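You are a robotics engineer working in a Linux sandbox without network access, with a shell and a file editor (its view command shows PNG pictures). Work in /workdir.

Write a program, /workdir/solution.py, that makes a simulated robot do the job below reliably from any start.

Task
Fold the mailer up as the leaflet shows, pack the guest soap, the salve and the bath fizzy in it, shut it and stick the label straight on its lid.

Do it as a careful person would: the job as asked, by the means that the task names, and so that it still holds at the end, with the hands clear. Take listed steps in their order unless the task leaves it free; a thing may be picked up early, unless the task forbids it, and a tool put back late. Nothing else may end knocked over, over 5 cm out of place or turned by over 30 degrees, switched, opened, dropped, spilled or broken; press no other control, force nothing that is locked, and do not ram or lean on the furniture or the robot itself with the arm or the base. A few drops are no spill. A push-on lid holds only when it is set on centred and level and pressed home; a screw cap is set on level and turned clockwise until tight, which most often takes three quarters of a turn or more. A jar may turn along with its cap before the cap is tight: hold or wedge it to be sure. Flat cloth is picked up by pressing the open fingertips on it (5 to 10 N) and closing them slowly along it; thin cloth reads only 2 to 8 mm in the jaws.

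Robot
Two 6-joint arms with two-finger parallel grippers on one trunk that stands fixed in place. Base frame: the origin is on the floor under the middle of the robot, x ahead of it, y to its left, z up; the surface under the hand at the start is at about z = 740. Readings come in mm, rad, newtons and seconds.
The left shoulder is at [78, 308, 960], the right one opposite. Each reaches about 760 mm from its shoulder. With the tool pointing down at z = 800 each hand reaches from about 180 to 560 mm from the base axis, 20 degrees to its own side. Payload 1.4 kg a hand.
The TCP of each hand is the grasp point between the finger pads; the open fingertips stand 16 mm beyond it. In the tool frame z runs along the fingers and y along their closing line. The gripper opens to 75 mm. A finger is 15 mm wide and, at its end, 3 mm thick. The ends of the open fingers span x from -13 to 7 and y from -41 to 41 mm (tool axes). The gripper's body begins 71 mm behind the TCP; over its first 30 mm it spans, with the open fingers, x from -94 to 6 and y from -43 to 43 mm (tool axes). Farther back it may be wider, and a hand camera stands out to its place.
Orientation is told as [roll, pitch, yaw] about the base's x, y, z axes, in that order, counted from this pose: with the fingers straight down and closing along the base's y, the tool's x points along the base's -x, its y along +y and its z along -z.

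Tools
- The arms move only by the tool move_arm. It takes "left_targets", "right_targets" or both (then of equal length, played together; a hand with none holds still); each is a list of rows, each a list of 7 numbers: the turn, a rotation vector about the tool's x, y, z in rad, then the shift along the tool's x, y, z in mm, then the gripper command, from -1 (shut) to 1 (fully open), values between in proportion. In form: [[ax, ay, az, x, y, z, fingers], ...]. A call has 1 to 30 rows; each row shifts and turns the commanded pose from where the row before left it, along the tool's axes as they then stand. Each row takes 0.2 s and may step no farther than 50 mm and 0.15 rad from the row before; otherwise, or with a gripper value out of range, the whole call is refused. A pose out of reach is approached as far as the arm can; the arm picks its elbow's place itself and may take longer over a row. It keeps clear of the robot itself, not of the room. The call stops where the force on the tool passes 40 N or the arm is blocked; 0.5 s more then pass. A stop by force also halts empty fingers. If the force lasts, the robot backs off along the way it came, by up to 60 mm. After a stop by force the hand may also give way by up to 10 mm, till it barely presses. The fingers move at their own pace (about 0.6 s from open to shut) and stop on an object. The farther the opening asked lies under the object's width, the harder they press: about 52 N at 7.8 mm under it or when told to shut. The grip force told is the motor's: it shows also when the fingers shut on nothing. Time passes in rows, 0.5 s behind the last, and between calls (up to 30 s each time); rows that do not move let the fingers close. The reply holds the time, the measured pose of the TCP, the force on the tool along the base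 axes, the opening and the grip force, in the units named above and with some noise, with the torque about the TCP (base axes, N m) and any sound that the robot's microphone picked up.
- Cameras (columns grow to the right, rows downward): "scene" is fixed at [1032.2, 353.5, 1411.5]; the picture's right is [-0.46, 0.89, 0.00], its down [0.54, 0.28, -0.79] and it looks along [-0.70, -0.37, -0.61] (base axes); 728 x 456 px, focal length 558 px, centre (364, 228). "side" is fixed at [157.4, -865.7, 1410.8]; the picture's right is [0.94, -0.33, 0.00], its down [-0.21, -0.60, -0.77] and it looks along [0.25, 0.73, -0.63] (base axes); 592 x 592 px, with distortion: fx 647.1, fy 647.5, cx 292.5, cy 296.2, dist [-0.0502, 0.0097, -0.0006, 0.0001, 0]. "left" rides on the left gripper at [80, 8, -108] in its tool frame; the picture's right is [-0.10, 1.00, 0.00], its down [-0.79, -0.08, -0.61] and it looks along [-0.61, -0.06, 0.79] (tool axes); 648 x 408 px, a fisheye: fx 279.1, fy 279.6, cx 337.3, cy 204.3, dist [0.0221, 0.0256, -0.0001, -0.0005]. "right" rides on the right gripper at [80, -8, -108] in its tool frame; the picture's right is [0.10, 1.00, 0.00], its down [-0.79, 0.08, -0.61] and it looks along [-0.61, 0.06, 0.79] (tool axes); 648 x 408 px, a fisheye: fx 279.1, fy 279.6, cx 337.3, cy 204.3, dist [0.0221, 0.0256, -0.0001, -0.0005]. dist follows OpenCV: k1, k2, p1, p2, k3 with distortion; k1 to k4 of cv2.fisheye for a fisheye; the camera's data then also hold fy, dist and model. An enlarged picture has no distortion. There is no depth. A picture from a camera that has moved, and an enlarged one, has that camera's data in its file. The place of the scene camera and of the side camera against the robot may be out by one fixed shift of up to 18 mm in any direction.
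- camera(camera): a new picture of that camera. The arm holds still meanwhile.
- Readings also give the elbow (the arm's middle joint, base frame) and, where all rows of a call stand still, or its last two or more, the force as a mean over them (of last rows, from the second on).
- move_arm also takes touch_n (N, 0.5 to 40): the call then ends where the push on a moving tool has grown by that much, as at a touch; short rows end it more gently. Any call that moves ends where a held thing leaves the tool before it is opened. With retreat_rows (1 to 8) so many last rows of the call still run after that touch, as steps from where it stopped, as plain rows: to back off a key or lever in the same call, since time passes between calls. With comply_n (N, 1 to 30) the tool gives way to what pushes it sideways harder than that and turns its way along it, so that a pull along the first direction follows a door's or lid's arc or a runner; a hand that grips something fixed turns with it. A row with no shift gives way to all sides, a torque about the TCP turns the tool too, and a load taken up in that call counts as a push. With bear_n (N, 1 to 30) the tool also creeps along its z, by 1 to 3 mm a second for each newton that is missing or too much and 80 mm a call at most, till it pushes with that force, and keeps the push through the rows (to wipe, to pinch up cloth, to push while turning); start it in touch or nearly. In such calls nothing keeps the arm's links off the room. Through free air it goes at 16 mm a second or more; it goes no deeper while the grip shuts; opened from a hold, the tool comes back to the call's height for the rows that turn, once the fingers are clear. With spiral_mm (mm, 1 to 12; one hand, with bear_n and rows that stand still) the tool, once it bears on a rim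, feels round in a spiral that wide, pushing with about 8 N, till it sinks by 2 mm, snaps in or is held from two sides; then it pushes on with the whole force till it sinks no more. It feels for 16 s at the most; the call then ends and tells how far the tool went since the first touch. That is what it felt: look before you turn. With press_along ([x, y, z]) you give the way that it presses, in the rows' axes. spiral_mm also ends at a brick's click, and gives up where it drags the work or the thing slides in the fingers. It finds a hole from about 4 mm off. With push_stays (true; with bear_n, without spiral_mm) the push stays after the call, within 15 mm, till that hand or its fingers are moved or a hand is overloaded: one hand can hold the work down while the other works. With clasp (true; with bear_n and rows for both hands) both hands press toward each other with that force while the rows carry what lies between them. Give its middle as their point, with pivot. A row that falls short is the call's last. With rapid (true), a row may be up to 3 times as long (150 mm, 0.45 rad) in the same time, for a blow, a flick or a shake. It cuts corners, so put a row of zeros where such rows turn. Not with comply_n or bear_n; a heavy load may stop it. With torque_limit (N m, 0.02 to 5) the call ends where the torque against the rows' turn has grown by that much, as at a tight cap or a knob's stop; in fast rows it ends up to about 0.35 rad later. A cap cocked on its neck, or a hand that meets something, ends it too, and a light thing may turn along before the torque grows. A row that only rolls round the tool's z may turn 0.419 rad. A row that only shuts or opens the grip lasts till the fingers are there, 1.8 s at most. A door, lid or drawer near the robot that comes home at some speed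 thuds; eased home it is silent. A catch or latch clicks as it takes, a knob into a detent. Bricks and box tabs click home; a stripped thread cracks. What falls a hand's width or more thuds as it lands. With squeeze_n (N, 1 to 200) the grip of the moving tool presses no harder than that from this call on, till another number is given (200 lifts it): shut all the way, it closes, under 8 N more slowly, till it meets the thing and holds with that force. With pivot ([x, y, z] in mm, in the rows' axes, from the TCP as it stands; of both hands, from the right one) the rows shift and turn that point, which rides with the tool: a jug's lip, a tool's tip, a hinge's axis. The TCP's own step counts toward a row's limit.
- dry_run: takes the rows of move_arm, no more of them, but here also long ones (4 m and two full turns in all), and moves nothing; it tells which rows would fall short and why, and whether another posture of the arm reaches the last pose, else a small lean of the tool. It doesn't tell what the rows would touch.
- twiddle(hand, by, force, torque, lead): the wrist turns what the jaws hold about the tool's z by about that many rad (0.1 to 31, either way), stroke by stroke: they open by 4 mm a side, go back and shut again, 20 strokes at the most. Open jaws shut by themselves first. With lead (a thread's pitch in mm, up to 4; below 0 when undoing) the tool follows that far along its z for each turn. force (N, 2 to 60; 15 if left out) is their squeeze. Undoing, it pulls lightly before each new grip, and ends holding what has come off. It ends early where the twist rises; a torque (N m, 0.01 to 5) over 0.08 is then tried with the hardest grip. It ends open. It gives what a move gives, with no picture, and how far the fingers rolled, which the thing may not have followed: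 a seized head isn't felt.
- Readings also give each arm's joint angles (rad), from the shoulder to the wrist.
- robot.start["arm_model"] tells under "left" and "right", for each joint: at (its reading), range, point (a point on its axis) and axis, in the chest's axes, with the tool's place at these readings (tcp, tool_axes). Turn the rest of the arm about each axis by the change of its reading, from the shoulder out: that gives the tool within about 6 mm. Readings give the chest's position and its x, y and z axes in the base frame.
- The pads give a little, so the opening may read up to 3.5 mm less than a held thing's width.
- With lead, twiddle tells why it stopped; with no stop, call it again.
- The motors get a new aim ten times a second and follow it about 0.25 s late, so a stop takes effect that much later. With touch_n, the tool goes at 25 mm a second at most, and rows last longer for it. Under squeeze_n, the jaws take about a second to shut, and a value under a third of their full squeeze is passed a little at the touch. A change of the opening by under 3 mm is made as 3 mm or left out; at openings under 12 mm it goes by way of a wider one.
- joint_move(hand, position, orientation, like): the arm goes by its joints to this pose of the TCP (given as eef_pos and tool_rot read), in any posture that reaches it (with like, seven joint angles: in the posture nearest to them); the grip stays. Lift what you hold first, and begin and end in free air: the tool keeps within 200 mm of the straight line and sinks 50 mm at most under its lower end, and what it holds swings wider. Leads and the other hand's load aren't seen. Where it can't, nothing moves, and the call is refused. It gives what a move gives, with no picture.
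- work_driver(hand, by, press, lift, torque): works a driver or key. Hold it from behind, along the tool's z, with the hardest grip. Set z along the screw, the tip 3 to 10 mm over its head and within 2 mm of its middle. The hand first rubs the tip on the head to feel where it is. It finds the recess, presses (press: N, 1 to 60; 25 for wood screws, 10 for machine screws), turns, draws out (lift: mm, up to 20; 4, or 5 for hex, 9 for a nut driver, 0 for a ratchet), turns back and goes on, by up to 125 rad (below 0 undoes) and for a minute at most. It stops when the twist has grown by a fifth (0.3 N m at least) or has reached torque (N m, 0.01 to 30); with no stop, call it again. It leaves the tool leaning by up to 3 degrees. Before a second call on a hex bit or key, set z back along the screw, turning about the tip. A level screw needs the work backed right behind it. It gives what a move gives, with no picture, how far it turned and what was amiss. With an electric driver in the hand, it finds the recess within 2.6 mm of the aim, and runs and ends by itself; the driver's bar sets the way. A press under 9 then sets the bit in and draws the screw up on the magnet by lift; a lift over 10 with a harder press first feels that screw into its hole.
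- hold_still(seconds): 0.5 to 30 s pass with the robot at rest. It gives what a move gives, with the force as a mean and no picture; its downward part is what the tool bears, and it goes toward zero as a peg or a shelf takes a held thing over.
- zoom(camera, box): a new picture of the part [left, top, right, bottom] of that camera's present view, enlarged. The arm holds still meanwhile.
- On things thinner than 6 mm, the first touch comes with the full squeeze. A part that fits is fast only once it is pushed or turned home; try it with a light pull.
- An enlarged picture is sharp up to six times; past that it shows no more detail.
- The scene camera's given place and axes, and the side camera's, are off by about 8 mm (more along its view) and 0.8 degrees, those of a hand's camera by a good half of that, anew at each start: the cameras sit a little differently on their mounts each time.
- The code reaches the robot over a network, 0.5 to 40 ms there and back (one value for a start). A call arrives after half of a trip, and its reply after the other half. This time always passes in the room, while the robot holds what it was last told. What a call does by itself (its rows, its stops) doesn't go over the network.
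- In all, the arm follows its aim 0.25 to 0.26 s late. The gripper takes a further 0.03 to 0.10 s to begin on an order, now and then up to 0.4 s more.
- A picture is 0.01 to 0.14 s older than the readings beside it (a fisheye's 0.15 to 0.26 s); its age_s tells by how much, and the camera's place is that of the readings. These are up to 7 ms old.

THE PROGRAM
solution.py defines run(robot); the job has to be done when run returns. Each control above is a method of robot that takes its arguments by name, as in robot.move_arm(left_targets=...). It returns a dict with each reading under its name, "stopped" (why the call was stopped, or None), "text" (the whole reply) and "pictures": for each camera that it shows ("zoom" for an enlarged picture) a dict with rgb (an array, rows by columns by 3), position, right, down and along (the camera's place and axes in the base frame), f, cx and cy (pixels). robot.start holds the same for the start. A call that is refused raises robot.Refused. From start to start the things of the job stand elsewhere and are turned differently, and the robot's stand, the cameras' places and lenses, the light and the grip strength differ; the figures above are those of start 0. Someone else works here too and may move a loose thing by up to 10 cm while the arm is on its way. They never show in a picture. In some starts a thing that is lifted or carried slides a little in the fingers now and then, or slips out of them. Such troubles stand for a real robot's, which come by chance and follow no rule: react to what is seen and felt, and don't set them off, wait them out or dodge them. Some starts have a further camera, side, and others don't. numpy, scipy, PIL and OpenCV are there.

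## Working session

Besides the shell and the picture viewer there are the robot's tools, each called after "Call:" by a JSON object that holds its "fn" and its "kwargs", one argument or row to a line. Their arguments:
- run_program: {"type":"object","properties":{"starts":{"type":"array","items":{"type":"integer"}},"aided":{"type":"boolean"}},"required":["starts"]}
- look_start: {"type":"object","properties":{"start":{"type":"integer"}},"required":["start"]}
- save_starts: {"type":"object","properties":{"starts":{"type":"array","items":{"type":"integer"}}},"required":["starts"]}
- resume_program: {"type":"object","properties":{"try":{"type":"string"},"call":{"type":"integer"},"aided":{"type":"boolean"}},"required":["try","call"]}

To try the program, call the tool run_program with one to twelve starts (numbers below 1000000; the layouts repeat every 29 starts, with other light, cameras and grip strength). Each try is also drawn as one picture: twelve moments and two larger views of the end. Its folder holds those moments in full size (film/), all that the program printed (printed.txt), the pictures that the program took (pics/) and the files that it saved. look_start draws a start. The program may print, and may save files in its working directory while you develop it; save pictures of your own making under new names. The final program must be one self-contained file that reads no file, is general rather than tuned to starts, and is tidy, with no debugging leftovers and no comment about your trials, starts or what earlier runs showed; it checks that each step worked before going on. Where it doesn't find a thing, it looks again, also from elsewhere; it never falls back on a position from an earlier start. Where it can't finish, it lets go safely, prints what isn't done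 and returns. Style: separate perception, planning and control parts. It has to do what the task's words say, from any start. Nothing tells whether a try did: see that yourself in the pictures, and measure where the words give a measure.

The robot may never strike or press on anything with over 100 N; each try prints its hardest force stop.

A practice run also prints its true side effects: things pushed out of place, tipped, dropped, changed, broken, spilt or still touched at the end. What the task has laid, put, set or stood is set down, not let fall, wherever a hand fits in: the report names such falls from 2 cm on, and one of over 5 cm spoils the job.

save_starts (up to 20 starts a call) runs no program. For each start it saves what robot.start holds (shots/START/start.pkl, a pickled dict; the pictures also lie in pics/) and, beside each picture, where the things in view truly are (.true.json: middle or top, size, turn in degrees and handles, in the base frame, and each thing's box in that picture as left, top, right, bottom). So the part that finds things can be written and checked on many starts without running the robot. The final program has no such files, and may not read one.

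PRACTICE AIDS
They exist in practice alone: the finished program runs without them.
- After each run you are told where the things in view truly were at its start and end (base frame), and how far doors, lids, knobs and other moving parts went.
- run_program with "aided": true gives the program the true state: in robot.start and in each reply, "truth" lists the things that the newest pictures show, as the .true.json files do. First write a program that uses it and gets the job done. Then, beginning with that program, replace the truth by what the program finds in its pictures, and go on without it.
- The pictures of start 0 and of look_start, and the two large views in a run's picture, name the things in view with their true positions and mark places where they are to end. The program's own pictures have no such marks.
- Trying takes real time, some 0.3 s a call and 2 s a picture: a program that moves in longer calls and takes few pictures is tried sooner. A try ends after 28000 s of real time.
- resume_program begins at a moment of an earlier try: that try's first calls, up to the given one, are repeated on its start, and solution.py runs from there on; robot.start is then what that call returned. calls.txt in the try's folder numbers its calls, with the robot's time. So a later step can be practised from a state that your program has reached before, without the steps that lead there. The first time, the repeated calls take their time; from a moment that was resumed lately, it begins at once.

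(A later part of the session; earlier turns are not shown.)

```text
truly, at the start (base frame, mm): mailer middle [260.0, -120.0, 741.0], turned -80.0 degrees; guest soap middle [545.0, 230.0, 757.0], turned -123.0 degrees; mailer inside top [264.0, -120.0, 743.0], turned -80.0 degrees; salve middle [508.0, 298.0, 756.0], turned -131.0 degrees; bath fizzy middle [431.0, 272.0, 756.0], turned 54.0 degrees; label middle [358.0, -508.0, 815.0], turned -59.0 degrees; body wash bottle middle [268.0, 618.0, 1155.0], turned -3.0 degrees; body lotion bottle middle [267.0, 614.0, 842.0], turned 1.0 degrees; body wash bottle middle [149.0, 617.0, 1155.0], turned 3.0 degrees; body wash bottle middle [385.0, 622.0, 1155.0], turned 0.0 degrees; body lotion bottle middle [384.0, 611.0, 842.0], turned -2.0 degrees; body lotion bottle middle [149.0, 616.0, 842.0], turned 0.0 degrees; mailer back wall middle [345.0, -106.0, 741.0], turned to -0.0 degrees (shut 90.0, open 0.0); body wash bottle middle [209.0, 663.0, 1155.0], turned -1.0 degrees; body wash bottle middle [326.0, 663.0, 1155.0], turned 7.0 degrees; body lotion bottle middle [210.0, 656.0, 842.0], turned 7.0 degrees
truly, at the end (base frame, mm): mailer middle [412.0, 2.0, 741.0], turned -78.0 degrees; label middle [418.0, -17.0, 799.0], turned -78.0 degrees; label feeder middle [391.0, -489.0, 777.0], turned -59.0 degrees; mailer left wall top middle [393.0, 95.0, 800.0], turned to 80.3 degrees (shut 90.0, open 0.0); mailer left front ear middle [362.0, 89.0, 770.0], turned to 89.5 degrees (shut 90.0, open 0.0); mailer left outer wall middle [392.0, 99.0, 771.0], turned to 89.6 degrees (shut 90.0, open 0.0); mailer right wall top middle [431.0, -91.0, 800.0], turned to 80.7 degrees (shut 90.0, open 0.0); mailer left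 inner wall middle [394.0, 92.0, 772.0], turned to 98.9 degrees (shut 90.0, open 0.0); mailer left lid wing middle [395.0, 87.0, 776.0], turned to 90.1 degrees (shut 90.0, open 0.0); gift order tray middle [501.0, 263.0, 747.0], turned -126.0 degrees; mailer right front ear middle [400.0, -98.0, 770.0], turned to 89.5 degrees (shut 90.0, open 0.0); mailer right outer wall middle [432.0, -94.0, 771.0], turned to 89.6 degrees (shut 90.0, open 0.0); mailer right inner wall middle [431.0, -87.0, 772.0], turned to 98.5 degrees (shut 90.0, open 0.0); mailer right lid wing middle [430.0, -83.0, 776.0], turned to 90.2 degrees (shut 90.0, open 0.0); body lotion bottle middle [267.0, 614.0, 842.0], turned 1.0 degrees; body wash bottle middle [268.0, 618.0, 1155.0], turned -3.0 degrees
truly, parts that move: mailer back wall turns from 90 (shut) to 0 (open) degrees: -0 at the start, -0 to 91.3 on the way, 91.3 at the end; mailer right inner wall turns from 90 (shut) to 0 (open) degrees: 0 at the start, -1.4 to 109.5 on the way, 98.5 at the end; mailer right wall top turns from 90 (shut) to 0 (open) degrees: 0 at the start, -2 to 95.8 on the way, 80.7 at the end; mailer right outer wall turns from 90 (shut) to 0 (open) degrees: -0 at the start, -6.8 to 90.4 on the way, 89.6 at the end; mailer right front ear turns from 90 (shut) to 0 (open) degrees: -0 at the start, -0 to 151.4 on the way, 89.5 at the end; mailer right back ear turns from 90 (shut) to 0 (open) degrees: 0 at the start, 0 to 135.6 on the way, 89.5 at the end; mailer right lid wing turns from 90 (shut) to 0 (open) degrees: 0 at the start, -11 to 164.8 on the way, 90.2 at the end; mailer front wall turns from 90 (shut) to 0 (open) degrees: 0 at the start, 0 to 96 on the way, 89.1 at the end

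start 70: the program ran to its end; ended at 879 s after 591 calls; force stops 0; side effects: none; picture: runs/100_start70/film.png
truly, at the start (base frame, mm): mailer middle [384.0, -6.0, 741.0], turned -85.0 degrees; guest soap middle [316.0, 333.0, 757.0], turned 109.0 degrees; mailer inside top [388.0, -5.0, 743.0], turned -85.0 degrees; salve middle [393.0, 321.0, 756.0], turned 101.0 degrees; bath fizzy middle [419.0, 397.0, 756.0], turned -74.0 degrees; label middle [420.0, -360.0, 815.0], turned -58.0 degrees; mailer front wall middle [299.0, -13.0, 741.0], turned to 0.0 degrees (shut 90.0, open 0.0); gift order tray middle [369.0, 348.0, 747.0], turned 106.0 degrees; mailer left inner wall middle [367.0, 185.0, 741.0], turned to 0.0 degrees (shut 90.0, open 0.0); mailer right front ear middle [310.0, -132.0, 741.0], turned to -0.0 degrees (shut 90.0, open 0.0); mailer left wall top middle [370.0, 154.0, 741.0], turned to 0.0 degrees (shut 90.0, open 0.0); mailer left front ear middle [289.0, 106.0, 741.0], turned to -0.0 degrees (shut 90.0, open 0.0); mailer left outer wall middle [373.0, 121.0, 741.0], turned to -0.0 degrees (shut 90.0, open 0.0); mailer right outer wall middle [395.0, -133.0, 741.0], turned to -0.0 degrees (shut 90.0, open 0.0); mailer right wall top middle [398.0, -165.0, 741.0], turned to 0.0 degrees (shut 90.0, open 0.0); mailer left back ear middle [457.0, 121.0, 741.0], turned to 0.0 degrees (shut 90.0, open 0.0)
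truly, at the end (base frame, mm): mailer middle [396.0, -4.0, 741.0], turned -87.0 degrees; label middle [400.0, -26.0, 799.0], turned -87.0 degrees; gift order tray middle [369.0, 348.0, 747.0], turned 106.0 degrees; label feeder middle [452.0, -340.0, 777.0], turned -58.0 degrees; mailer left wall top middle [391.0, 91.0, 800.0], turned to 81.2 degrees (shut 90.0, open 0.0); mailer right wall top middle [401.0, -99.0, 800.0], turned to 80.9 degrees (shut 90.0, open 0.0); mailer right front ear middle [369.0, -100.0, 769.0], turned to 89.5 degrees (shut 90.0, open 0.0); mailer left outer wall middle [391.0, 95.0, 771.0], turned to 89.6 degrees (shut 90.0, open 0.0); mailer right outer wall middle [401.0, -102.0, 771.0], turned to 89.6 degrees (shut 90.0, open 0.0); mailer left inner wall middle [392.0, 88.0, 772.0], turned to 98.0 degrees (shut 90.0, open 0.0); mailer left lid wing middle [392.0, 84.0, 776.0], turned to 89.0 degrees (shut 90.0, open 0.0); mailer right inner wall middle [401.0, -95.0, 772.0], turned to 98.3 degrees (shut 90.0, open 0.0); mailer right lid wing middle [401.0, -90.0, 776.0], turned to 90.1 degrees (shut 90.0, open 0.0); mailer front wall middle [339.0, -6.0, 770.0], turned to 89.3 degrees (shut 90.0, open 0.0); mailer lid middle [397.0, -4.0, 797.0], turned to 91.3 degrees (shut 90.0, open 0.0); mailer tuck flap middle [342.0, -6.0, 769.0], turned to 88.3 degrees (shut 90.0, open 0.0)
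truly, parts that move: mailer front wall turns from 90 (shut) to 0 (open) degrees: 0 at the start, 0 to 97.3 on the way, 89.3 at the end; mailer left inner wall turns from 90 (shut) to 0 (open) degrees: 0 at the start, -1.7 to 100 on the way, 98 at the end; mailer right front ear turns from 90 (shut) to 0 (open) degrees: -0 at the start, -0 to 159.6 on the way, 89.5 at the end; mailer left wall top turns from 90 (shut) to 0 (open) degrees: 0 at the start, -2.3 to 99.3 on the way, 81.2 at the end; mailer left front ear turns from 90 (shut) to 0 (open) degrees: -0 at the start, -0 to 143.3 on the way, 89.5 at the end; mailer left outer wall turns from 90 (shut) to 0 (open) degrees: -0 at the start, -8.3 to 90.4 on the way, 89.6 at the end; mailer right outer wall turns from 90 (shut) to 0 (open) degrees: -0 at the start, -5.3 to 90.4 on the way, 89.6 at the end; mailer right wall top turns from 90 (shut) to 0 (open) degrees: 0 at the start, -1.6 to 99.4 on the way, 80.9 at the end

start 71: the program ran to its end; ended at 940 s after 622 calls; force stops 0; side effects: none; picture: runs/100_start71/film.png
truly, at the start (base frame, mm): mailer middle [273.0, -21.0, 741.0], turned -124.0 degrees; guest soap middle [457.0, 297.0, 757.0], turned 126.0 degrees; mailer inside top [276.0, -23.0, 743.0], turned -124.0 degrees; salve middle [534.0, 308.0, 756.0], turned 118.0 degrees; bath fizzy middle [537.0, 389.0, 756.0], turned -57.0 degrees; label middle [356.0, -434.0, 815.0], turned -94.0 degrees; body lotion bottle middle [267.0, 664.0, 842.0], turned 1.0 degrees; mailer back wall middle [344.0, -68.0, 741.0], turned to -0.0 degrees (shut 90.0, open 0.0); mailer right outer wall middle [201.0, -126.0, 741.0], turned to -0.0 degrees (shut 90.0, open 0.0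); mailer front wall middle [202.0, 27.0, 741.0], turned to 0.0 degrees (shut 90.0, open 0.0); body lotion bottle middle [149.0, 666.0, 842.0], turned 0.0 degrees; mailer right back ear middle [275.0, -167.0, 741.0], turned to 0.0 degrees (shut 90.0, open 0.0); mailer right wall top middle [183.0, -153.0, 741.0], turned to 0.0 degrees (shut 90.0, open 0.0); mailer right front ear middle [136.0, -73.0, 741.0], turned to -0.0 degrees (shut 90.0, open 0.0); body lotion bottle middle [210.0, 706.0, 842.0], turned 7.0 degrees; body wash bottle middle [268.0, 668.0, 1155.0], turned -3.0 degrees
truly, at the end (base frame, mm): mailer middle [392.0, -8.0, 741.0], turned -86.0 degrees; label middle [398.0, -29.0, 799.0], turned -86.0 degrees; label feeder middle [394.0, -436.0, 777.0], turned -94.0 degrees; mailer right wall top middle [399.0, -103.0, 800.0], turned to 80.3 degrees (shut 90.0, open 0.0); mailer right front ear middle [367.0, -105.0, 769.0], turned to 89.5 degrees (shut 90.0, open 0.0); mailer left wall top middle [386.0, 87.0, 800.0], turned to 80.7 degrees (shut 90.0, open 0.0); mailer right outer wall middle [399.0, -106.0, 771.0], turned to 89.6 degrees (shut 90.0, open 0.0); mailer right inner wall middle [398.0, -99.0, 772.0], turned to 98.9 degrees (shut 90.0, open 0.0); mailer right lid wing middle [398.0, -95.0, 776.0], turned to 91.0 degrees (shut 90.0, open 0.0); gift order tray middle [503.0, 327.0, 747.0], turned 123.0 degrees; mailer left front ear middle [354.0, 85.0, 769.0], turned to 89.5 degrees (shut 90.0, open 0.0); mailer left outer wall middle [386.0, 90.0, 771.0], turned to 89.6 degrees (shut 90.0, open 0.0); mailer left inner wall middle [386.0, 83.0, 772.0], turned to 98.5 degrees (shut 90.0, open 0.0); mailer left lid wing middle [387.0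, 79.0, 776.0], turned to 89.0 degrees (shut 90.0, open 0.0); mailer front wall middle [336.0, -12.0, 770.0], turned to 89.2 degrees (shut 90.0, open 0.0); mailer lid middle [393.0, -8.0, 797.0], turned to 91.2 degrees (shut 90.0, open 0.0)
truly, parts that move: mailer back wall turns from 90 (shut) to 0 (open) degrees: -0 at the start, -0 to 91.3 on the way, 91.2 at the end; mailer right outer wall turns from 90 (shut) to 0 (open) degrees: -0 at the start, -5.4 to 90.4 on the way, 89.6 at the end; mailer front wall turns from 90 (shut) to 0 (open) degrees: 0 at the start, 0 to 97.6 on the way, 89.2 at the end; mailer right back ear turns from 90 (shut) to 0 (open) degrees: 0 at the start, 0 to 131.9 on the way, 89.5 at the end; mailer right wall top turns from 90 (shut) to 0 (open) degrees: 0 at the start, -1.5 to 99.2 on the way, 80.3 at the end; mailer right front ear turns from 90 (shut) to 0 (open) degrees: -0 at the start, -0 to 156.7 on the way, 89.5 at the end; mailer right lid wing turns from 90 (shut) to 0 (open) degrees: 0 at the start, -11.5 to 166.4 on the way, 91 at the end; mailer right inner wall turns from 90 (shut) to 0 (open) degrees: 0 at the start, -1 to 109.7 on the way, 98.9 at the end

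start 72: the program ran to its end; ended at 528 s after 377 calls; force stops 0; side effects: wj mailer left front ear is still touched; wj mailer left back ear is still touched; wj mailer flap is still touched; picture: runs/100_start72/film.png
truly, at the start (base frame, mm): mailer middle [417.0, -109.0, 741.0], turned -101.0 degrees; guest soap middle [441.0, 313.0, 757.0], turned 26.0 degrees; mailer inside top [421.0, -110.0, 743.0], turned -101.0 degrees; salve middle [438.0, 236.0, 756.0], turned 18.0 degrees; bath fizzy middle [517.0, 218.0, 756.0], turned -157.0 degrees; label middle [548.0, -496.0, 815.0], turned -74.0 degrees; gift order tray middle [462.0, 262.0, 747.0], turned 23.0 degrees; mailer left inner wall middle [453.0, 79.0, 741.0], turned to 0.0 degrees (shut 90.0, open 0.0); mailer left front ear middle [357.0, 24.0, 741.0], turned to -0.0 degrees (shut 90.0, open 0.0); mailer left wall top middle [447.0, 48.0, 741.0], turned to 0.0 degrees (shut 90.0, open 0.0); mailer left outer wall middle [441.0, 16.0, 741.0], turned to -0.0 degrees (shut 90.0, open 0.0); mailer right inner wall middle [381.0, -298.0, 741.0], turned to 0.0 degrees (shut 90.0, open 0.0); mailer right wall top middle [387.0, -266.0, 741.0], turned to 0.0 degrees (shut 90.0, open 0.0); mailer left back ear middle [522.0, -8.0, 741.0], turned to 0.0 degrees (shut 90.0, open 0.0); mailer right front ear middle [312.0, -211.0, 741.0], turned to -0.0 degrees (shut 90.0, open 0.0); mailer right outer wall middle [393.0, -235.0, 741.0], turned to -0.0 degrees (shut 90.0, open 0.0)
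truly, at the end (base frame, mm): mailer middle [390.0, -107.0, 742.0], turned -99.0 degrees; guest soap middle [441.0, 314.0, 757.0], turned 26.0 degrees; mailer inside top [394.0, -108.0, 743.0], turned -99.0 degrees; salve middle [438.0, 237.0, 756.0], turned 18.0 degrees; bath fizzy middle [517.0, 219.0, 756.0], turned -157.0 degrees; label middle [548.0, -496.0, 815.0], turned -74.0 degrees; mailer left front ear middle [373.0, -8.0, 770.0], turned to 89.7 degrees (shut 90.0, open 0.0); mailer left back ear middle [437.0, -18.0, 770.0], turned to 89.9 degrees (shut 90.0, open 0.0); mailer left outer wall middle [409.0, 19.0, 742.0], turned to 0.8 degrees (shut 90.0, open 0.0); mailer right wall top middle [375.0, -201.0, 801.0], turned to 70.4 degrees (shut 90.0, open 0.0); mailer left wall top middle [414.0, 51.0, 742.0], turned to 0.1 degrees (shut 90.0, open 0.0); mailer right lid wing middle [436.0, -224.0, 855.0], turned to 3.0 degrees (shut 90.0, open 0.0); mailer right inner wall middle [376.0, -196.0, 773.0], turned to 104.7 degrees (shut 90.0, open 0.0); mailer right outer wall middle [375.0, -204.0, 771.0], turned to 89.5 degrees (shut 90.0, open 0.0); mailer right front ear middle [343.0, -196.0, 770.0], turned to 89.5 degrees (shut 90.0, open 0.0); mailer left inner wall middle [419.0, 82.0, 743.0], turned to 0.1 degrees (shut 90.0, open 0.0)
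truly, parts that move: mailer left inner wall turns from 90 (shut) to 0 (open) degrees: 0 at the start, 0 to 0.1 on the way, 0.1 at the end; mailer left front ear turns from 90 (shut) to 0 (open) degrees: -0 at the start, -0 to 147.1 on the way, 89.7 at the end; mailer left wall top turns from 90 (shut) to 0 (open) degrees: 0 at the start, -0.1 to 0.2 on the way, 0.1 at the end; mailer left outer wall turns from 90 (shut) to 0 (open) degrees: -0 at the start, -0 to 8.9 on the way, 0.8 at the end; mailer right inner wall turns from 90 (shut) to 0 (open) degrees: 0 at the start, -1.1 to 109.1 on the way, 104.7 at the end; mailer right wall top turns from 90 (shut) to 0 (open) degrees: 0 at the start, -1.7 to 99 on the way, 70.4 at the end; mailer left back ear turns from 90 (shut) to 0 (open) degrees: 0 at the start, -1 to 127.6 on the way, 89.9 at the end; mailer right front ear turns from 90 (shut) to 0 (open) degrees: -0 at the start, -0 to 155.2 on the way, 89.5 at the end

start 73: the program ran to its end; ended at 934 s after 620 calls; force stops 0; side effects: none; picture: runs/100_start73/film.png
truly, at the start (base frame, mm): mailer middle [287.0, -198.0, 741.0], turned -57.0 degrees; guest soap middle [476.0, 254.0, 757.0], turned 7.0 degrees; mailer inside top [291.0, -196.0, 743.0], turned -57.0 degrees; salve middle [449.0, 182.0, 756.0], turned -1.0 degrees; bath fizzy middle [518.0, 140.0, 756.0], turned -176.0 degrees; label middle [448.0, -500.0, 815.0], turned -82.0 degrees; body lotion bottle middle [267.0, 564.0, 842.0], turned 1.0 degrees; body lotion bottle middle [384.0, 561.0, 842.0], turned -2.0 degrees; body lotion bottle middle [327.0, 606.0, 842.0], turned 4.0 degrees; body lotion bottle middle [210.0, 606.0, 842.0], turned 7.0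 degrees; body lotion bottle middle [149.0, 566.0, 842.0], turned 0.0 degrees; mailer right outer wall middle [358.0, -304.0, 741.0], turned to -0.0 degrees (shut 90.0, open 0.0); body wash bottle middle [385.0, 572.0, 1155.0], turned 0.0 degrees; mailer right back ear middle [424.0, -252.0, 741.0], turned to 0.0 degrees (shut 90.0, open 0.0); mailer right wall top middle [375.0, -331.0, 741.0], turned to 0.0 degrees (shut 90.0, open 0.0); mailer back wall middle [359.0, -151.0, 741.0], turned to -0.0 degrees (shut 90.0, open 0.0)
truly, at the end (base frame, mm): mailer middle [381.0, -35.0, 741.0], turned -90.0 degrees; label middle [377.0, -58.0, 799.0], turned -89.0 degrees; mailer right wall top middle [382.0, -130.0, 800.0], turned to 81.7 degrees (shut 90.0, open 0.0); mailer right outer wall middle [382.0, -133.0, 771.0], turned to 89.6 degrees (shut 90.0, open 0.0); mailer right inner wall middle [382.0, -126.0, 772.0], turned to 97.5 degrees (shut 90.0, open 0.0); mailer right lid wing middle [382.0, -121.0, 776.0], turned to 91.6 degrees (shut 90.0, open 0.0); mailer right back ear middle [413.0, -129.0, 769.0], turned to 89.5 degrees (shut 90.0, open 0.0); gift order tray middle [469.0, 223.0, 747.0], turned -6.0 degrees; body lotion bottle middle [267.0, 564.0, 842.0], turned 1.0 degrees; mailer left wall top middle [380.0, 61.0, 800.0], turned to 80.8 degrees (shut 90.0, open 0.0); body lotion bottle middle [384.0, 561.0, 842.0], turned -2.0 degrees; mailer left outer wall middle [380.0, 64.0, 771.0], turned to 89.6 degrees (shut 90.0, open 0.0); mailer left inner wall middle [380.0, 57.0, 772.0], turned to 98.4 degrees (shut 90.0, open 0.0); mailer left lid wing middle [381.0, 53.0, 776.0], turned to 89.0 degrees (shut 90.0, open 0.0); label feeder middle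 [486.0, -494.0, 777.0], turned -82.0 degrees; body lotion bottle middle [149.0, 566.0, 842.0], turned 0.0 degrees
truly, parts that move: mailer right outer wall turns from 90 (shut) to 0 (open) degrees: -0 at the start, -6 to 90.4 on the way, 89.6 at the end; mailer right back ear turns from 90 (shut) to 0 (open) degrees: 0 at the start, 0 to 134.8 on the way, 89.5 at the end; mailer right wall top turns from 90 (shut) to 0 (open) degrees: 0 at the start, -1.9 to 99 on the way, 81.7 at the end; mailer back wall turns from 90 (shut) to 0 (open) degrees: -0 at the start, -0.1 to 91.3 on the way, 91.3 at the end; mailer right front ear turns from 90 (shut) to 0 (open) degrees: -0 at the start, -0 to 155.6 on the way, 89.5 at the end; mailer front wall turns from 90 (shut) to 0 (open) degrees: 0 at the start, 0 to 98.3 on the way, 89.1 at the end; mailer right inner wall turns from 90 (shut) to 0 (open) degrees: 0 at the start, -1.3 to 110.4 on the way, 97.5 at the end; mailer left front ear turns from 90 (shut) to 0 (open) degrees: -0 at the start, -0.2 to 142.6 on the way, 89.5 at the end

start 74: the program ran to its end; ended at 969 s after 643 calls; force stops 0; side effects: none; picture: runs/100_start74/film.png
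truly, at the start (base frame, mm): mailer middle [432.0, -14.0, 741.0], turned -86.0 degrees; guest soap middle [553.0, 353.0, 757.0], turned 9.0 degrees; mailer inside top [436.0, -14.0, 743.0], turned -86.0 degrees; salve middle [528.0, 280.0, 756.0], turned 1.0 degrees; bath fizzy middle [598.0, 240.0, 756.0], turned -174.0 degrees; label middle [525.0, -379.0, 815.0], turned -122.0 degrees; body wash bottle middle [249.0, 667.0, 1155.0], turned 3.0 degrees; body lotion bottle middle [249.0, 666.0, 842.0], turned 0.0 degrees; body lotion bottle middle [132.0, 661.0, 842.0], turned 1.0 degrees; body wash bottle middle [368.0, 668.0, 1155.0], turned -3.0 degrees; mailer front wall middle [347.0, -20.0, 741.0], turned to 0.0 degrees (shut 90.0, open 0.0); mailer right front ear middle [356.0, -139.0, 741.0], turned to -0.0 degrees (shut 90.0, open 0.0); body wash bottle middle [309.0, 713.0, 1155.0], turned -1.0 degrees; body lotion bottle middle [367.0, 664.0, 842.0], turned 1.0 degrees; body lotion bottle middle [310.0, 706.0, 842.0], turned 7.0 degrees; mailer left front ear middle [339.0, 100.0, 741.0], turned to -0.0 degrees (shut 90.0, open 0.0)
truly, at the end (base frame, mm): mailer middle [379.0, -4.0, 741.0], turned -90.0 degrees; label middle [379.0, -27.0, 799.0], turned -90.0 degrees; mailer right wall top middle [379.0, -99.0, 800.0], turned to 80.7 degrees (shut 90.0, open 0.0); mailer left wall top middle [379.0, 91.0, 800.0], turned to 81.8 degrees (shut 90.0, open 0.0); mailer right front ear middle [347.0, -99.0, 770.0], turned to 89.5 degrees (shut 90.0, open 0.0); mailer right outer wall middle [379.0, -102.0, 771.0], turned to 89.6 degrees (shut 90.0, open 0.0); mailer left outer wall middle [379.0, 95.0, 771.0], turned to 89.6 degrees (shut 90.0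, open 0.0); mailer right inner wall middle [379.0, -95.0, 772.0], turned to 98.5 degrees (shut 90.0, open 0.0); mailer right lid wing middle [380.0, -91.0, 776.0], turned to 90.6 degrees (shut 90.0, open 0.0); mailer left inner wall middle [379.0, 87.0, 772.0], turned to 97.4 degrees (shut 90.0, open 0.0); mailer left lid wing middle [379.0, 83.0, 776.0], turned to 89.4 degrees (shut 90.0, open 0.0); label feeder middle [557.0, -399.0, 777.0], turned -122.0 degrees; gift order tray middle [559.0, 298.0, 747.0], turned 6.0 degrees; mailer lid middle [379.0, -4.0, 797.0], turned to 91.1 degrees (shut 90.0, open 0.0); mailer front wall middle [322.0, -4.0, 770.0], turned to 89.1 degrees (shut 90.0, open 0.0); mailer tuck flap middle [325.0, -4.0, 769.0], turned to 88.5 degrees (shut 90.0, open 0.0)
truly, parts that move: mailer front wall turns from 90 (shut) to 0 (open) degrees: 0 at the start, 0 to 96.3 on the way, 89.1 at the end; mailer right front ear turns from 90 (shut) to 0 (open) degrees: -0 at the start, -0 to 153.3 on the way, 89.5 at the end; mailer left front ear turns from 90 (shut) to 0 (open) degrees: -0 at the start, -0 to 144.4 on the way, 89.5 at the end; mailer left inner wall turns from 90 (shut) to 0 (open) degrees: 0 at the start, -1.4 to 109.4 on the way, 97.4 at the end; mailer right inner wall turns from 90 (shut) to 0 (open) degrees: 0 at the start, -0.9 to 109.5 on the way, 98.5 at the end; mailer right wall top turns from 90 (shut) to 0 (open) degrees: 0 at the start, -1.4 to 99.2 on the way, 80.7 at the end; mailer left wall top turns from 90 (shut) to 0 (open) degrees: 0 at the start, -2 to 99 on the way, 81.8 at the end; mailer right outer wall turns from 90 (shut) to 0 (open) degrees: -0 at the start, -4.5 to 90.4 on the way, 89.6 at the end
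```

```bash
cd /workdir && ./s.sh 3
```

```text
08:18
--- runs/100_start63
    fit loose label 1.5,-2.2,1.5,0.0
===== end call 581
FINISHED
--- runs/100_start64
    fit loose label -2.2,-4.5,2.3,0.0
===== end call 591
FINISHED
--- runs/100_start65
   !![355] heard: thud, thud
   !![355] heard: thud, thud
FAILED pack the mailer doesn't look as it should
#376 t559 at L(-0,4,91) F(-5,-2,-1) g47.7 R(270,-86,221) F(-0,2,-1) g0.0 |  | off 83,51,164 z-740 tilt0
--- runs/100_start66
#184   observe set_walls left 391,-28,-75 moved -24,30,10 front=22(22) back=35(34)  trim 2,1,4 6.9s
FAILED set_walls the front and back walls don't stay up
#184 t284 at L(-70,-119,75) F(5,1,-2) g44.3 R(169,14,150) F(-3,-5,0) g50.1 |  | off 1,0,-1 z0 tilt0
--- runs/100_start67
    fit loose label 4.5,0.8,1.1,0.0
===== end call 614
FINISHED
--- runs/100_start68
    fit loose label -0.7,1.5,3.0,0.0
===== end call 568
FINISHED
--- runs/100_start69
    fit loose label -2.2,1.5,0.8,0.0
===== end call 668
FINISHED
--- runs/100_start70
    fit loose label 1.5,5.6,0.8,0.0
===== end call 591
FINISHED
--- runs/100_start71
    fit loose label -0.0,2.2,0.4,0.0
===== end call 622
FINISHED
--- runs/100_start72
#373 t528 latch_side R(96,-11,102) F(-2,4,-1) g0.0 |  | off 1,0,0 z1 tilt0
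FAILED fold_right_side the right wall's tabs don't click home
#373 t528 at L(-95,3,10) F(-1,-1,4) g2.2 R(96,-11,102) F(-2,4,-1) g0.0 |  | off 1,0,0 z1 tilt0
--- runs/100_start73
    fit loose label 2.6,-5.2,1.1,0.0
===== end call 620
FINISHED
--- runs/100_start74
    fit loose label 2.2,1.5,0.7,0.0
===== end call 643
FINISHED
```

```bash
cd /workdir
./lg.sh 100 65 pack; echo; ./lg.sh 100 66 raise_walls
```

```text
===== pack call 342
    fit guest soap -1.5,-1.0,-4.0,0.0
    floor 1.5
    fit guest soap 1.5,0.0,1.0,0.0
   !![355] heard: thud, thud
FAILED pack the mailer doesn't look as it should
#376 at L(0,4,91) F(-5,-2,-1) g47.7 R(270,-86,221) F(0,2,-1) g0.0 | off 83,51,164 z-740 tilt0

===== raise_walls call 130
    plan_place walls 269,-90,-83 (-54) -> 372,-55,-91 (25) 1.7s
    plan_heave ['0,50,4', '78,40,4', '44,25,4', '19,45,4']
#139 take_flap R(112,169,1) F(6,7,10) g40.4 
#140 take_flap R(104,170,29) F(6,7,0) g40.6 | rf=34 
#141 held L(-34,164,-1) F(-6,-2,18) g0.0 R(104,170,29) F(6,6,0) g40.6 
#142 take_flap R(100,175,17) F(-1,-7,3) g2.1 | rf=50 
#147 raise_walls R(106,71,118) F(2,2,4) g2.1 | rf=41 back=70 lid=6 | off 2,-2,-1 z1 tilt1
#148 held L(-15,-25,1) F(0,-1,12) g0.0 R(106,71,118) F(1,2,3) g2.0 | off 2,-2,-1 z1 tilt1
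#149 raise_walls R(105,136,89) F(-3,-5,1) g2.0 | rf=26 back=44 lid=0 
#152 carry R(105,136,89) F(-4,-3,2) g2.0 
#153 carry R(105,134,89) F(2,3,0) g2.0 | back=42 | off 1,-3,0 z1 tilt1
#155 raise_walls R(98,163,65) F(0,-9,4) g2.1 | rf=51 lid=-2 tuck=8 back=33 | off 6,-4,4 z31 tilt13
#160   observe raise_walls left 363,-55,-85 moved 0,-8,6 pitch=11(13) roll=7 back=32(33) ERR -6.3,-3.6,1.7 trim -4,-1,-5
#161 raise_walls L(-69,-82,22) F(-3,-2,2) g43.9 | lid=-4 back=26 | off 5,4,-2 z18 tilt7
#162 raise_walls L(-73,-81,34) F(5,0,-1) g7.2 R(105,145,91) F(2,7,-1) g2.0 | rf=22 front=27 lid=6 lo=2 tuck=1 back=42 | off -4,10,-3 z8 tilt4
===== set_walls call 164
    plan_second_heave ((56, 24, 42), (116, -7, 42), (84, -13, 42))
#165 set_walls R(105,122,104) F(-1,-9,0) g0.0 | front=24 lo=6 lt=2 back=33 | off -12,23,5 z24 tilt10
#166 set_walls R(107,-1,103) F(1,4,-1) g0.0 | li=2 | off -12,24,5 z24 tilt10
#167 held L(-70,-78,36) F(4,1,-1) g5.5 R(107,-1,103) F(2,4,-2) g0.0 | off -12,24,5 z24 tilt10
#168 set_walls R(107,87,115) F(-2,-9,0) g0.0 | off -12,24,5 z24 tilt10
#169 held L(-69,-78,36) F(3,1,-1) g5.3 R(107,88,115) F(-2,-7,-1) g0.0 | off -12,24,5 z23 tilt10
#170 set_walls R(140,72,150) F(-3,-7,-1) g50.1 | off -11,25,5 z24 tilt10
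#171 set_walls L(-67,-43,40) F(-1,-2,4) g6.0 | front=43 lo=3 | off -23,55,11 z8 tilt4
#172 held L(-67,-43,40) F(-1,-2,4) g5.9 R(140,73,150) F(-2,-7,0) g50.1 | off -23,55,12 z8 tilt4
#173 set_walls L(-73,-81,34) F(3,2,0) g2.9 | lfe=2 front=26 lo=6 | off -20,27,8 z22 tilt10
#174 leave_front_wall L(-75,-100,71) F(4,2,-1) g44.3 | front=22 lo=1 | off -23,30,9
#184   observe set_walls left 391,-28,-75 moved -24,30,10 front=22(22) back=35(34)  trim 2,1,4 6.9s
FAILED set_walls the front and back walls don't stay up
#184 at L(-70,-119,75) F(5,1,-2) g44.3 R(169,14,150) F(-3,-5,0) g50.1 | off 1,0,-1
```

```bash
cd /workdir && ./lg.sh 100 72 fold_right_ears | grep -av 'fold_ears\|left the tool' | head -60
```

```text
===== fold_right_ears call 167
#174 take_front_wall L(-58,-72,36) F(-1,-2,7) g2.6 | front=66 lo=0 | off 6,0,1
#176 take_front_wall L(-58,-47,45) F(-2,-5,2) g2.5 | front=96 back=59 | off 8,3,0 z3 tilt2
    plan_place ears 371,-92,-98 (8) -> 390,-100,-99 (23) 4.1s
#177 carry L(-58,-46,45) F(-2,-6,3) g2.5 | off 8,3,0 z3 tilt2
#178 carry L(-58,-49,45) F(0,-1,2) g2.5 | off 8,-1,0 z3 tilt3
#179 take_front_wall L(-59,-57,40) F(2,4,6) g2.5 | front=90 | off 6,-1,0
#187 held L(-64,-55,40) F(1,3,3) g2.5 R(68,-33,30) F(1,2,2) g0.0 | off 0,2,0
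#196 held L(-64,-57,40) F(1,2,3) g2.5 R(67,50,42) F(1,-3,3) g0.0 
#203   observe press_ears right 390,-106,-99 moved 0,-1,0 back=53(53)  
#204 press_ears R(69,33,74) F(0,0,3) g24.0 
#205 press_ears R(73,-2,47) F(0,-1,12) g23.3 | rfe=92 back=84 
#210   observe press_ears None 390,-105,-99 moved 0,0,0 back=84(84)  
#211 press_ears R(69,31,72) F(0,0,-3) g24.0 | rfe=91 back=60 
#212 press_ears R(69,34,75) F(1,0,4) g24.0 
#213 press_ears R(72,-1,46) F(0,2,10) g23.6 | back=90 
#218   observe press_ears None 390,-105,-99 moved -1,-1,0 back=90(90)  
#219 press_ears R(69,35,72) F(0,0,-4) g24.0 | back=64 
#220 press_ears R(69,32,74) F(1,0,2) g24.0 
#221 press_ears R(73,0,46) F(2,3,10) g23.7 | rbe=78 back=88 
#226   observe press_ears None 390,-105,-99 moved 0,0,0 back=88(88)  
#227 leave_front_wall L(-87,-61,70) F(4,5,-2) g44.3 
===== fold_left_ears call 228
#236 held L(-73,-27,32) F(-5,-4,2) g0.0 R(73,0,46) F(0,2,10) g23.4 | off 1,3,-1
#245 held L(-75,26,35) F(-3,-3,2) g0.0 R(74,-1,46) F(1,2,10) g23.5 | off 1,-2,1
#252   observe fold_left_ears left 390,-104,-99 moved 0,-3,1   
#253 fold_left_ears L(-97,4,9) F(2,1,1) g2.3 | lfe=87 lbe=87 
#255 fold_left_ears R(100,-3,104) F(0,1,-3) g24.0 | rbe=76 
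===== fold_right_side call 256
#262   observe check_walls right 390,-103,-99 moved 0,0,0 back=87(88)  
#263 raise_side L(-97,4,9) F(-1,-4,1) g2.2 | lo=9 | off -1,1,0 z16 tilt9
#264 raise_side R(189,-1,22) F(0,0,2) g40.3 | lfe=89 lbe=89 rt=-2 ro=-5 | off -1,1,-1 z15 tilt9
#265 raise_side R(183,-10,50) F(-1,0,1) g2.1 L(-93,4,9) F(2,1,1) g2.2 | ri=21 lo=1 rt=17 ro=14 | off 3,0,-1 z3 tilt1
#267 raise_side R(90,-12,104) F(6,-1,-1) g2.1 | ri=2 rt=6 ro=90 rbe=90 | off 3,-1,-2 z3 tilt1
    held_off 0.7
#269 held L(-94,5,10) F(0,-1,3) g2.2 R(90,-12,104) F(5,-1,-1) g2.1 | off 3,-1,-2 z3 tilt1
#270 raise_side R(152,-24,121) F(-1,0,-4) g20.1 | ri=8 rt=9 | off 3,-1,-1 z2 tilt1
#276   observe check_walls right 389,-105,-100 moved 2,0,0 back=86(87)  
#277 roll_side R(80,-19,35) F(4,-3,3) g31.1 | rt=99 ri=36 | off -2,1,1
#278 roll_side R(83,-19,24) F(-2,3,1) g30.1 | ri=52 | off -2,1,1
#279 roll_side R(86,-19,24) F(-3,3,-2) g22.1 | ri=62 | off -3,1,1
#280 roll_side R(87,-19,25) F(0,0,-1) g17.6 | ri=81 ro=89 rt=85 | off -3,1,1
#281 roll_side R(88,-20,25) F(-1,4,-1) g14.0 | ri=96 rt=75 | off -3,1,1 z1 tilt1
#282 roll_side R(88,-20,25) F(-1,3,1) g13.7 | off -3,1,1 z1 tilt1
#284 seat_side R(90,-21,24) F(3,-3,2) g11.4 | ri=106 rt=70 | off -2,1,0
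#285 seat_side R(91,-21,23) F(0,-2,13) g11.4 | off -3,0,0
#286 seat_side R(91,-23,19) F(1,-1,16) g11.6 | off -3,0,0
#287 seat_side R(93,-23,18) F(-1,0,21) g9.7 | ri=109 | off -3,0,0
#288 seat_side R(94,-26,16) F(0,0,21) g9.8 | off -3,0,0
#289 let_go R(94,-29,95) F(0,1,-3) g44.8 | off -2,-1,0
#295   observe stays_up None 389,-102,-100 moved -3,-1,0 ro=76(90)  
#302 latch_side R(93,-7,71) F(1,0,7) g0.0 
#303 latch_side R(90,9,58) F(4,-1,21) g0.0 | off 1,0,1
#304 held L(-95,3,10) F(0,0,3) g2.2 R(90,9,58) F(4,0,22) g0.0 | off 1,0,1
#305 latch_side R(94,-10,100) F(-1,2,-3) g0.0 | off 1,1,1
#306 let_go R(93,-12,177) F(1,-1,-2) g45.5 | off 1,1,1
#312   observe stays_up None 391,-102,-99 moved 0,1,0 ro=79  
#319 latch_side R(92,-3,71) F(2,1,6) g0.0 | off 1,0,1
#320 latch_side R(91,10,58) F(3,1,22) g0.0 | ri=107 | off 1,0,1
#321 held L(-95,2,10) F(0,0,2) g2.2 R(91,10,58) F(4,2,22) g0.0 | off 1,0,1
```

```bash
cd /workdir && sed -n '350,357p' runs/100_start65/calls.txt | cut -c1-200; ls runs/100_start65/film; cat src/46_goods.py; cat > tmp/r1.py <<'E'
from vw import *
j=ck('runs/100_start65/ck_pack.pkl'); print(place_of(j.box),j.angles,j.room.table_edge)
x,pitches=BERTHS[0]; ob=mailer_balls(j.box,j.angles)
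tip,pitch=plan_pick(j.room,'left','guest soap',j.goods,reachable_pitches(j.room,'left',j.box,x,pitches),ob)
low=setting_down(x,pitch); goal=j.box@for_hand('left',[low.but((0,0,80))])[0].pose
with j.room.loaded('left',[(0,0,-4,30)]):
    R=j.room.route('left',pose((0,0,85))@tip,goal,47,ob)
for t in [pose((0,0,85))@tip]+R:
    a=joint_angles('left',t); print(apply(inverse(j.box),t[:3,3]),np.degrees(a).round(),round(gap_between(arm_balls('left',a,47,load=[(0,0,-4,30)]),ob)))
E
./py tmp/r1.py
```

```text
350 528.4 s move_arm
351 529.5 s move_arm
352 532.4 s move_arm
353 534.5 s move_arm
354 535.5 s hold_still
355 542.7 s move_arm
356 544.9 s move_arm
357 545.9 s hold_still
00_0s.png
01_21s.png
02_55s.png
03_78s.png
04_98s.png
05_124s.png
06_168s.png
07_216s.png
08_289s.png
09_358s.png
10_469s.png
11_564s.png
BERTHS = ((0, (33, 33)), (54, (0, 20)), (-53, (16, 28)))   # x in the box, and the pitches that fit there
FINGER_OUTLINE = np.array([(0, -6, 6, 2.5), (29, -34, 6, 7.5), (57, -61, 6, 19), (70, -94, 6, 24)])
FINGER_EDGES = np.array([(x, y, -up) for a, b in zip(FINGER_OUTLINE, FINGER_OUTLINE[1:])
                         for up, rear, front, thickness in np.linspace(a, b, 5) for x in (rear, front) for y in (0, thickness)])


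def finger_edges(tip, opening):
    """Points along the edges of both fingers."""
    return apply(tip, np.vstack([(FINGER_EDGES + (0, opening / 2, 0)) * (1, side, 1) for side in (-1, 1)]))


def distance_from_good(points, name, frame):
    local = apply(inverse(frame), points)
    if name != "guest soap":
        local = np.c_[np.hypot(*local[:, :2].T), np.zeros(len(local)), local[:, 2]]
    return box_distance(local, 0, GOODS[name]).min()


def holding_good(foot, heading, pitch):
    """The fingertip pose for a good that stands at `foot`; the hand leans to its camera's side."""
    return grip(np.add(foot, (0, 0, 15)), heading, pitch * np.array([cosd(heading), sind(heading)])) @ pose((2, 0, 7))


def plan_pick(room, hand, name, goods, pitches, obstacles):
    """The fingertip pose of the best hold on a good, and the nearest pitch within `pitches`."""
    def option(heading, pitch):
        tip, allowed = goods[name] @ holding_good((0, 0, 0), heading, pitch), np.clip(pitch, *pitches)
        space = min(12, room.margin(hand, tip) / 2, room.margin(hand, pose((0, 0, 70)) @ tip) / 2)
        if space > 0:
            space = min(space, room.space(hand, tip, obstacles, 70),
                        *(distance_from_good(finger_edges(tip, 70), *good) for good in goods.items() if good[0] != name))
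        return min(space, 4 * space - 12) - abs(pitch - allowed) / 4 - abs(pitch) / 100, tip, allowed

    return max((option(heading, pitch) for heading in range(0, 360, 180 if name == "guest soap" else 15)
                for pitch in range(-10, 51, 5)), key=lambda choice: choice[0])[1:]


def reachable_pitches(room, hand, box, x, pitches):
    """That part of a berth's range of pitches which leaves the arm most room."""
    choices = np.linspace(*pitches, 7)
    space = np.array([min(20, *(room.margin(hand, box @ step.pose) for step in
                                for_hand(hand, [setting_down(x, pitch).but((0, 0, up)) for up in (0, 80)])))
                      for pitch in choices])
    return choices[space > space.max() - 2][[0, -1]]


def setting_down(x, pitch):
    """The soap goes in the middle and a tin at either side, tipped so that the wrist clears the lid."""
    if x == 0:
        return Waypoint((0, 0, 0), 0).but(pose=holding_good((0, 4, CARD), -90, pitch))
    foot = np.array([x, 8, CARD + 4])
    return Waypoint((0, 0, 0), 0).but(pose=turn_about(foot, RIGHTWARD, 10) @ holding_good(foot, 0, pitch))


[382.5 -43.  -91.1] {'back': 87, 'right flap': 6, 'pitch': 0, 'roll': 0, 'front': 88, 'right front ear': 90, 'right back ear': 90, 'left front ear': 90, 'left back ear': 90, 'right outer': 90, 'right top': 90, 'right inner': 90, 'left outer': 90, 'left top': 90, 'left inner': 90} 298.75302894570217
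[-359.4  308.5   98.4] [ -5.  72.  25.  47.  70. -26.] 228
[-290.   257.4  128. ] [ -2.  66.  31.  57.  60. -21.] 207
[-229.   197.4  169.3] [  1.  59.  36.  66.  50. -17.] 133
[-178.3  133.6  221.3] [  4.  53.  42.  76.  39. -13.] 81
[-139.5   85.9  247.5] [ 8. 47. 48. 80. 36. -8.] 44
[-108.1   51.3  240.9] [14. 44. 54. 78. 41. -0.] 17
[-82.   13.8 233.7] [20. 40. 61. 77. 45.  7.] 26
[-61.7 -25.8 225.9] [25. 36. 67. 75. 50. 14.] 38
[-47.3 -66.5 217.3] [31. 33. 74. 74. 54. 21.] 37
[ -39.  -107.3  207.9] [37. 29. 81. 72. 59. 28.] 58
[ -35.  -114.3  181.2] [41. 28. 85. 67. 67. 33.] 63
[-29.  -84.8 144.2] [44. 30. 86. 58. 79. 37.] 44
[-20.8 -53.1 116.6] [47. 32. 88. 49. 91. 40.] 29
[-10.8 -21.9  99. ] [ 49.  34.  90.  40. 103.  43.] 23
[ 0.   6.1 91. ] [ 52.  35.  91.  31. 115.  46.] 21
```

```bash
cd /workdir && for d in runs/09[35]_* runs/100_*; do echo -n "${d#runs/} "; grep -a "raise_walls L(.* R(" $d/log.txt | sed 's/.*raise_walls L([^)]*) F([^)]*) \(g[0-9.]*\).* \(front=[0-9]*\).*| off/\1 \2/' | tr '\n' ' '; grep -a -m1 "set_walls R" $d/log.txt | sed 's/.*set_walls R([^)]*) F([^)]*)/ >> R/; s/[lr][a-z]*=-\?[0-9]* //g; s/tuck=[-0-9]* //'; done | cut -c1-120 | sed 's/_start/_/'; echo; for d in runs/09[135]_* runs/100_*; do grep -a "seat_side\|heard: click\|stays_up\|held.*latch" $d/log.txt | sed 's/.*seat_side \(.\).* g\([0-9.]*\) .*/\1\2/; s/.*heard: click.*/CLICK/; s/.*stays_up.* \(.o=[0-9]*\).*/[\1]/' | tr '\n' ' ' | grep -a '\[\|[RL]1[0-9]\.' | sed "s/^/${d#runs/} /" | cut -c1-160; done
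```

```text
093_19 g2.3 front=53 -3,-3,0 z8 tilt7  >> R g2.0 | | off -7,-2,1 z8 tilt7
093_29 g5.4 front=48 -3,3,-1 z8 tilt6  >> R g2.1 |  | off -7,4,2 z8 tilt6
093_31 g5.3 front=47 -2,-3,1 z10 tilt8  >> R g2.2 | | off -8,0,4 z9 tilt8
093_32 g6.5 front=44 -2,1,1 z9 tilt8  >> R g2.2 |  | off -4,0,3 z10 tilt7
093_34 g8.3 front=38 -3,5,1 z12 tilt9  >> R g1.9 |  | off -7,7,3 z13 tilt9
093_36 093_start38 g6.2 front=44 -1,0,-0 z9 tilt8  >> R g2.2 | | off -2,1,1 z10 tilt8
093_41 g7.3 front=42 -3,2,1 z9 tilt8  >> R g2.2 | | off -7,3,3 z9 tilt8
093_44 g5.7 front=48 -4,0,-0 z6 tilt5  >> R g2.0 | f| off -11,2,4 z5 tilt4
093_45 g7.8 front=39 -4,0,-0 z12 tilt10  >> R g2.1 |  | off -6,2,2 z13 tilt10
093_46 g2.2 front=58 -2,8,-0 z2 tilt1  >> R g1.9 | f| off -6,7,1 z2 tilt1
093_48 095_start30 g6.2 front=45 -2,0,-1 z8 tilt7  >> R g2.0 |  | off -4,2,1 z9 tilt7
095_35 g7.1 front=40 -2,8,0 z9 tilt7  >> R g2.1 |  | off -9,11,3 z9 tilt7
095_36 g5.4 front=48 0,-1,1 z8 tilt7  >> R g2.1 | f| off -3,-2,2 z7 tilt6
095_37 g2.9 front=59 -5,3,-2 z3 tilt1  >> R g2.0 | | off -11,7,1 z3 tilt1
095_39 g6.3 front=45 -3,0,-0 z9 tilt8  >> R g2.1 | f| off -12,-1,2 z8 tilt7
095_42 g2.2 front=54 -8,-6,-0 z9 tilt6  >> R g2.1 |  | off -10,-5,1 z9 tilt6
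095_47 g6.8 front=42 -5,1,0 z11 tilt10  >> R g2.2 |  | off -8,1,2 z12 tilt9
095_48 g7.6 front=42 -2,2,0 z8 tilt7  >> R g2.0 | | off -6,4,2 z8 tilt7
095_58 g2.5 front=56 -1,-4,-1 z8 tilt5  >> R g2.2 | back=53 | off -3,-2,-0 z9 tilt5
095_60 g2.3 front=57 -3,-6,-1 z7 tilt4  >> R g2.1 | | off -8,-5,1 z7 tilt4
095_61 g6.4 front=43 -3,-0,1 z9 tilt8  >> R g2.1 |  | off -5,0,2 z9 tilt8
095_62 g6.3 front=46 -1,-2,-0 z9 tilt8  >> R g2.1 | f| off -4,-3,2 z8 tilt7
100_63 g2.4 front=53 -3,-4,1 z9 tilt8  >> R g2.0 |  | off -6,-2,2 z10 tilt7
100_64 g2.9 front=55 -7,1,-1 z7 tilt5  >> R g2.0 | | off -13,3,1 z6 tilt4
100_65 g2.4 front=52 -1,-2,1 z9 tilt8  >> R g2.1 |  | off -5,-1,2 z9 tilt8
100_66 g7.2 front=27 -4,10,-3 z8 tilt4  >> R g0.0 | fback=33 | off -12,23,5 z24 tilt10
100_67 g4.8 front=47 -4,-1,0 z9 tilt8  >> R g2.0 |  | off -7,0,2 z9 tilt8
100_68 g2.5 front=53 -3,-3,-0 z8 tilt7  >> R g1.9 | | off -10,-1,3 z8 tilt7
100_69 g8.2 front=40 -1,3,0 z10 tilt9  >> R g2.2 |  | off -5,5,2 z10 tilt8
100_70 g5.1 front=46 -2,-1,0 z9 tilt8  >> R g2.1 |  | off -5,-0,2 z9 tilt8
100_71 g6.6 front=44 -3,1,1 z9 tilt8  >> R g2.1 |  | off -7,2,3 z9 tilt8
100_72 g7.1 front=41 0,1,-0 z10 tilt9  >> R g2.1 |  | off -3,2,2 z11 tilt8
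100_73 g4.5 front=49 -4,-2,0 z8 tilt7  >> R g2.1 | f| off -9,-1,4 z7 tilt6
100_74 g5.2 front=47 -4,0,1 z9 tilt7  >> R g2.1 |  | off -6,0,3 z9 tilt7

093_start38 CLICK R9.2 L8.6 L8.6 L8.6 L8.6 L8.6 [lo=77] CLICK 
093_start41 R12.6 R12.6 R12.9 CLICK R9.0 L9.8 L9.8 L9.8 CLICK L9.2 
093_start44 R8.9 R8.8 R8.8 R8.8 R8.8 [ro=92] CLICK L9.1 L9.3 CLICK L9.4 
095_start47 R10.1 R9.7 R10.1 CLICK R9.4 L9.7 L9.7 L9.7 CLICK L9.0 
100_start70 R9.7 R9.7 R10.1 CLICK R9.1 CLICK 
100_start72 R11.4 R11.4 R11.6 R9.7 R9.8 [ro=76] [ro=79] [ro=77] [ro=78] [ro=77] 
```

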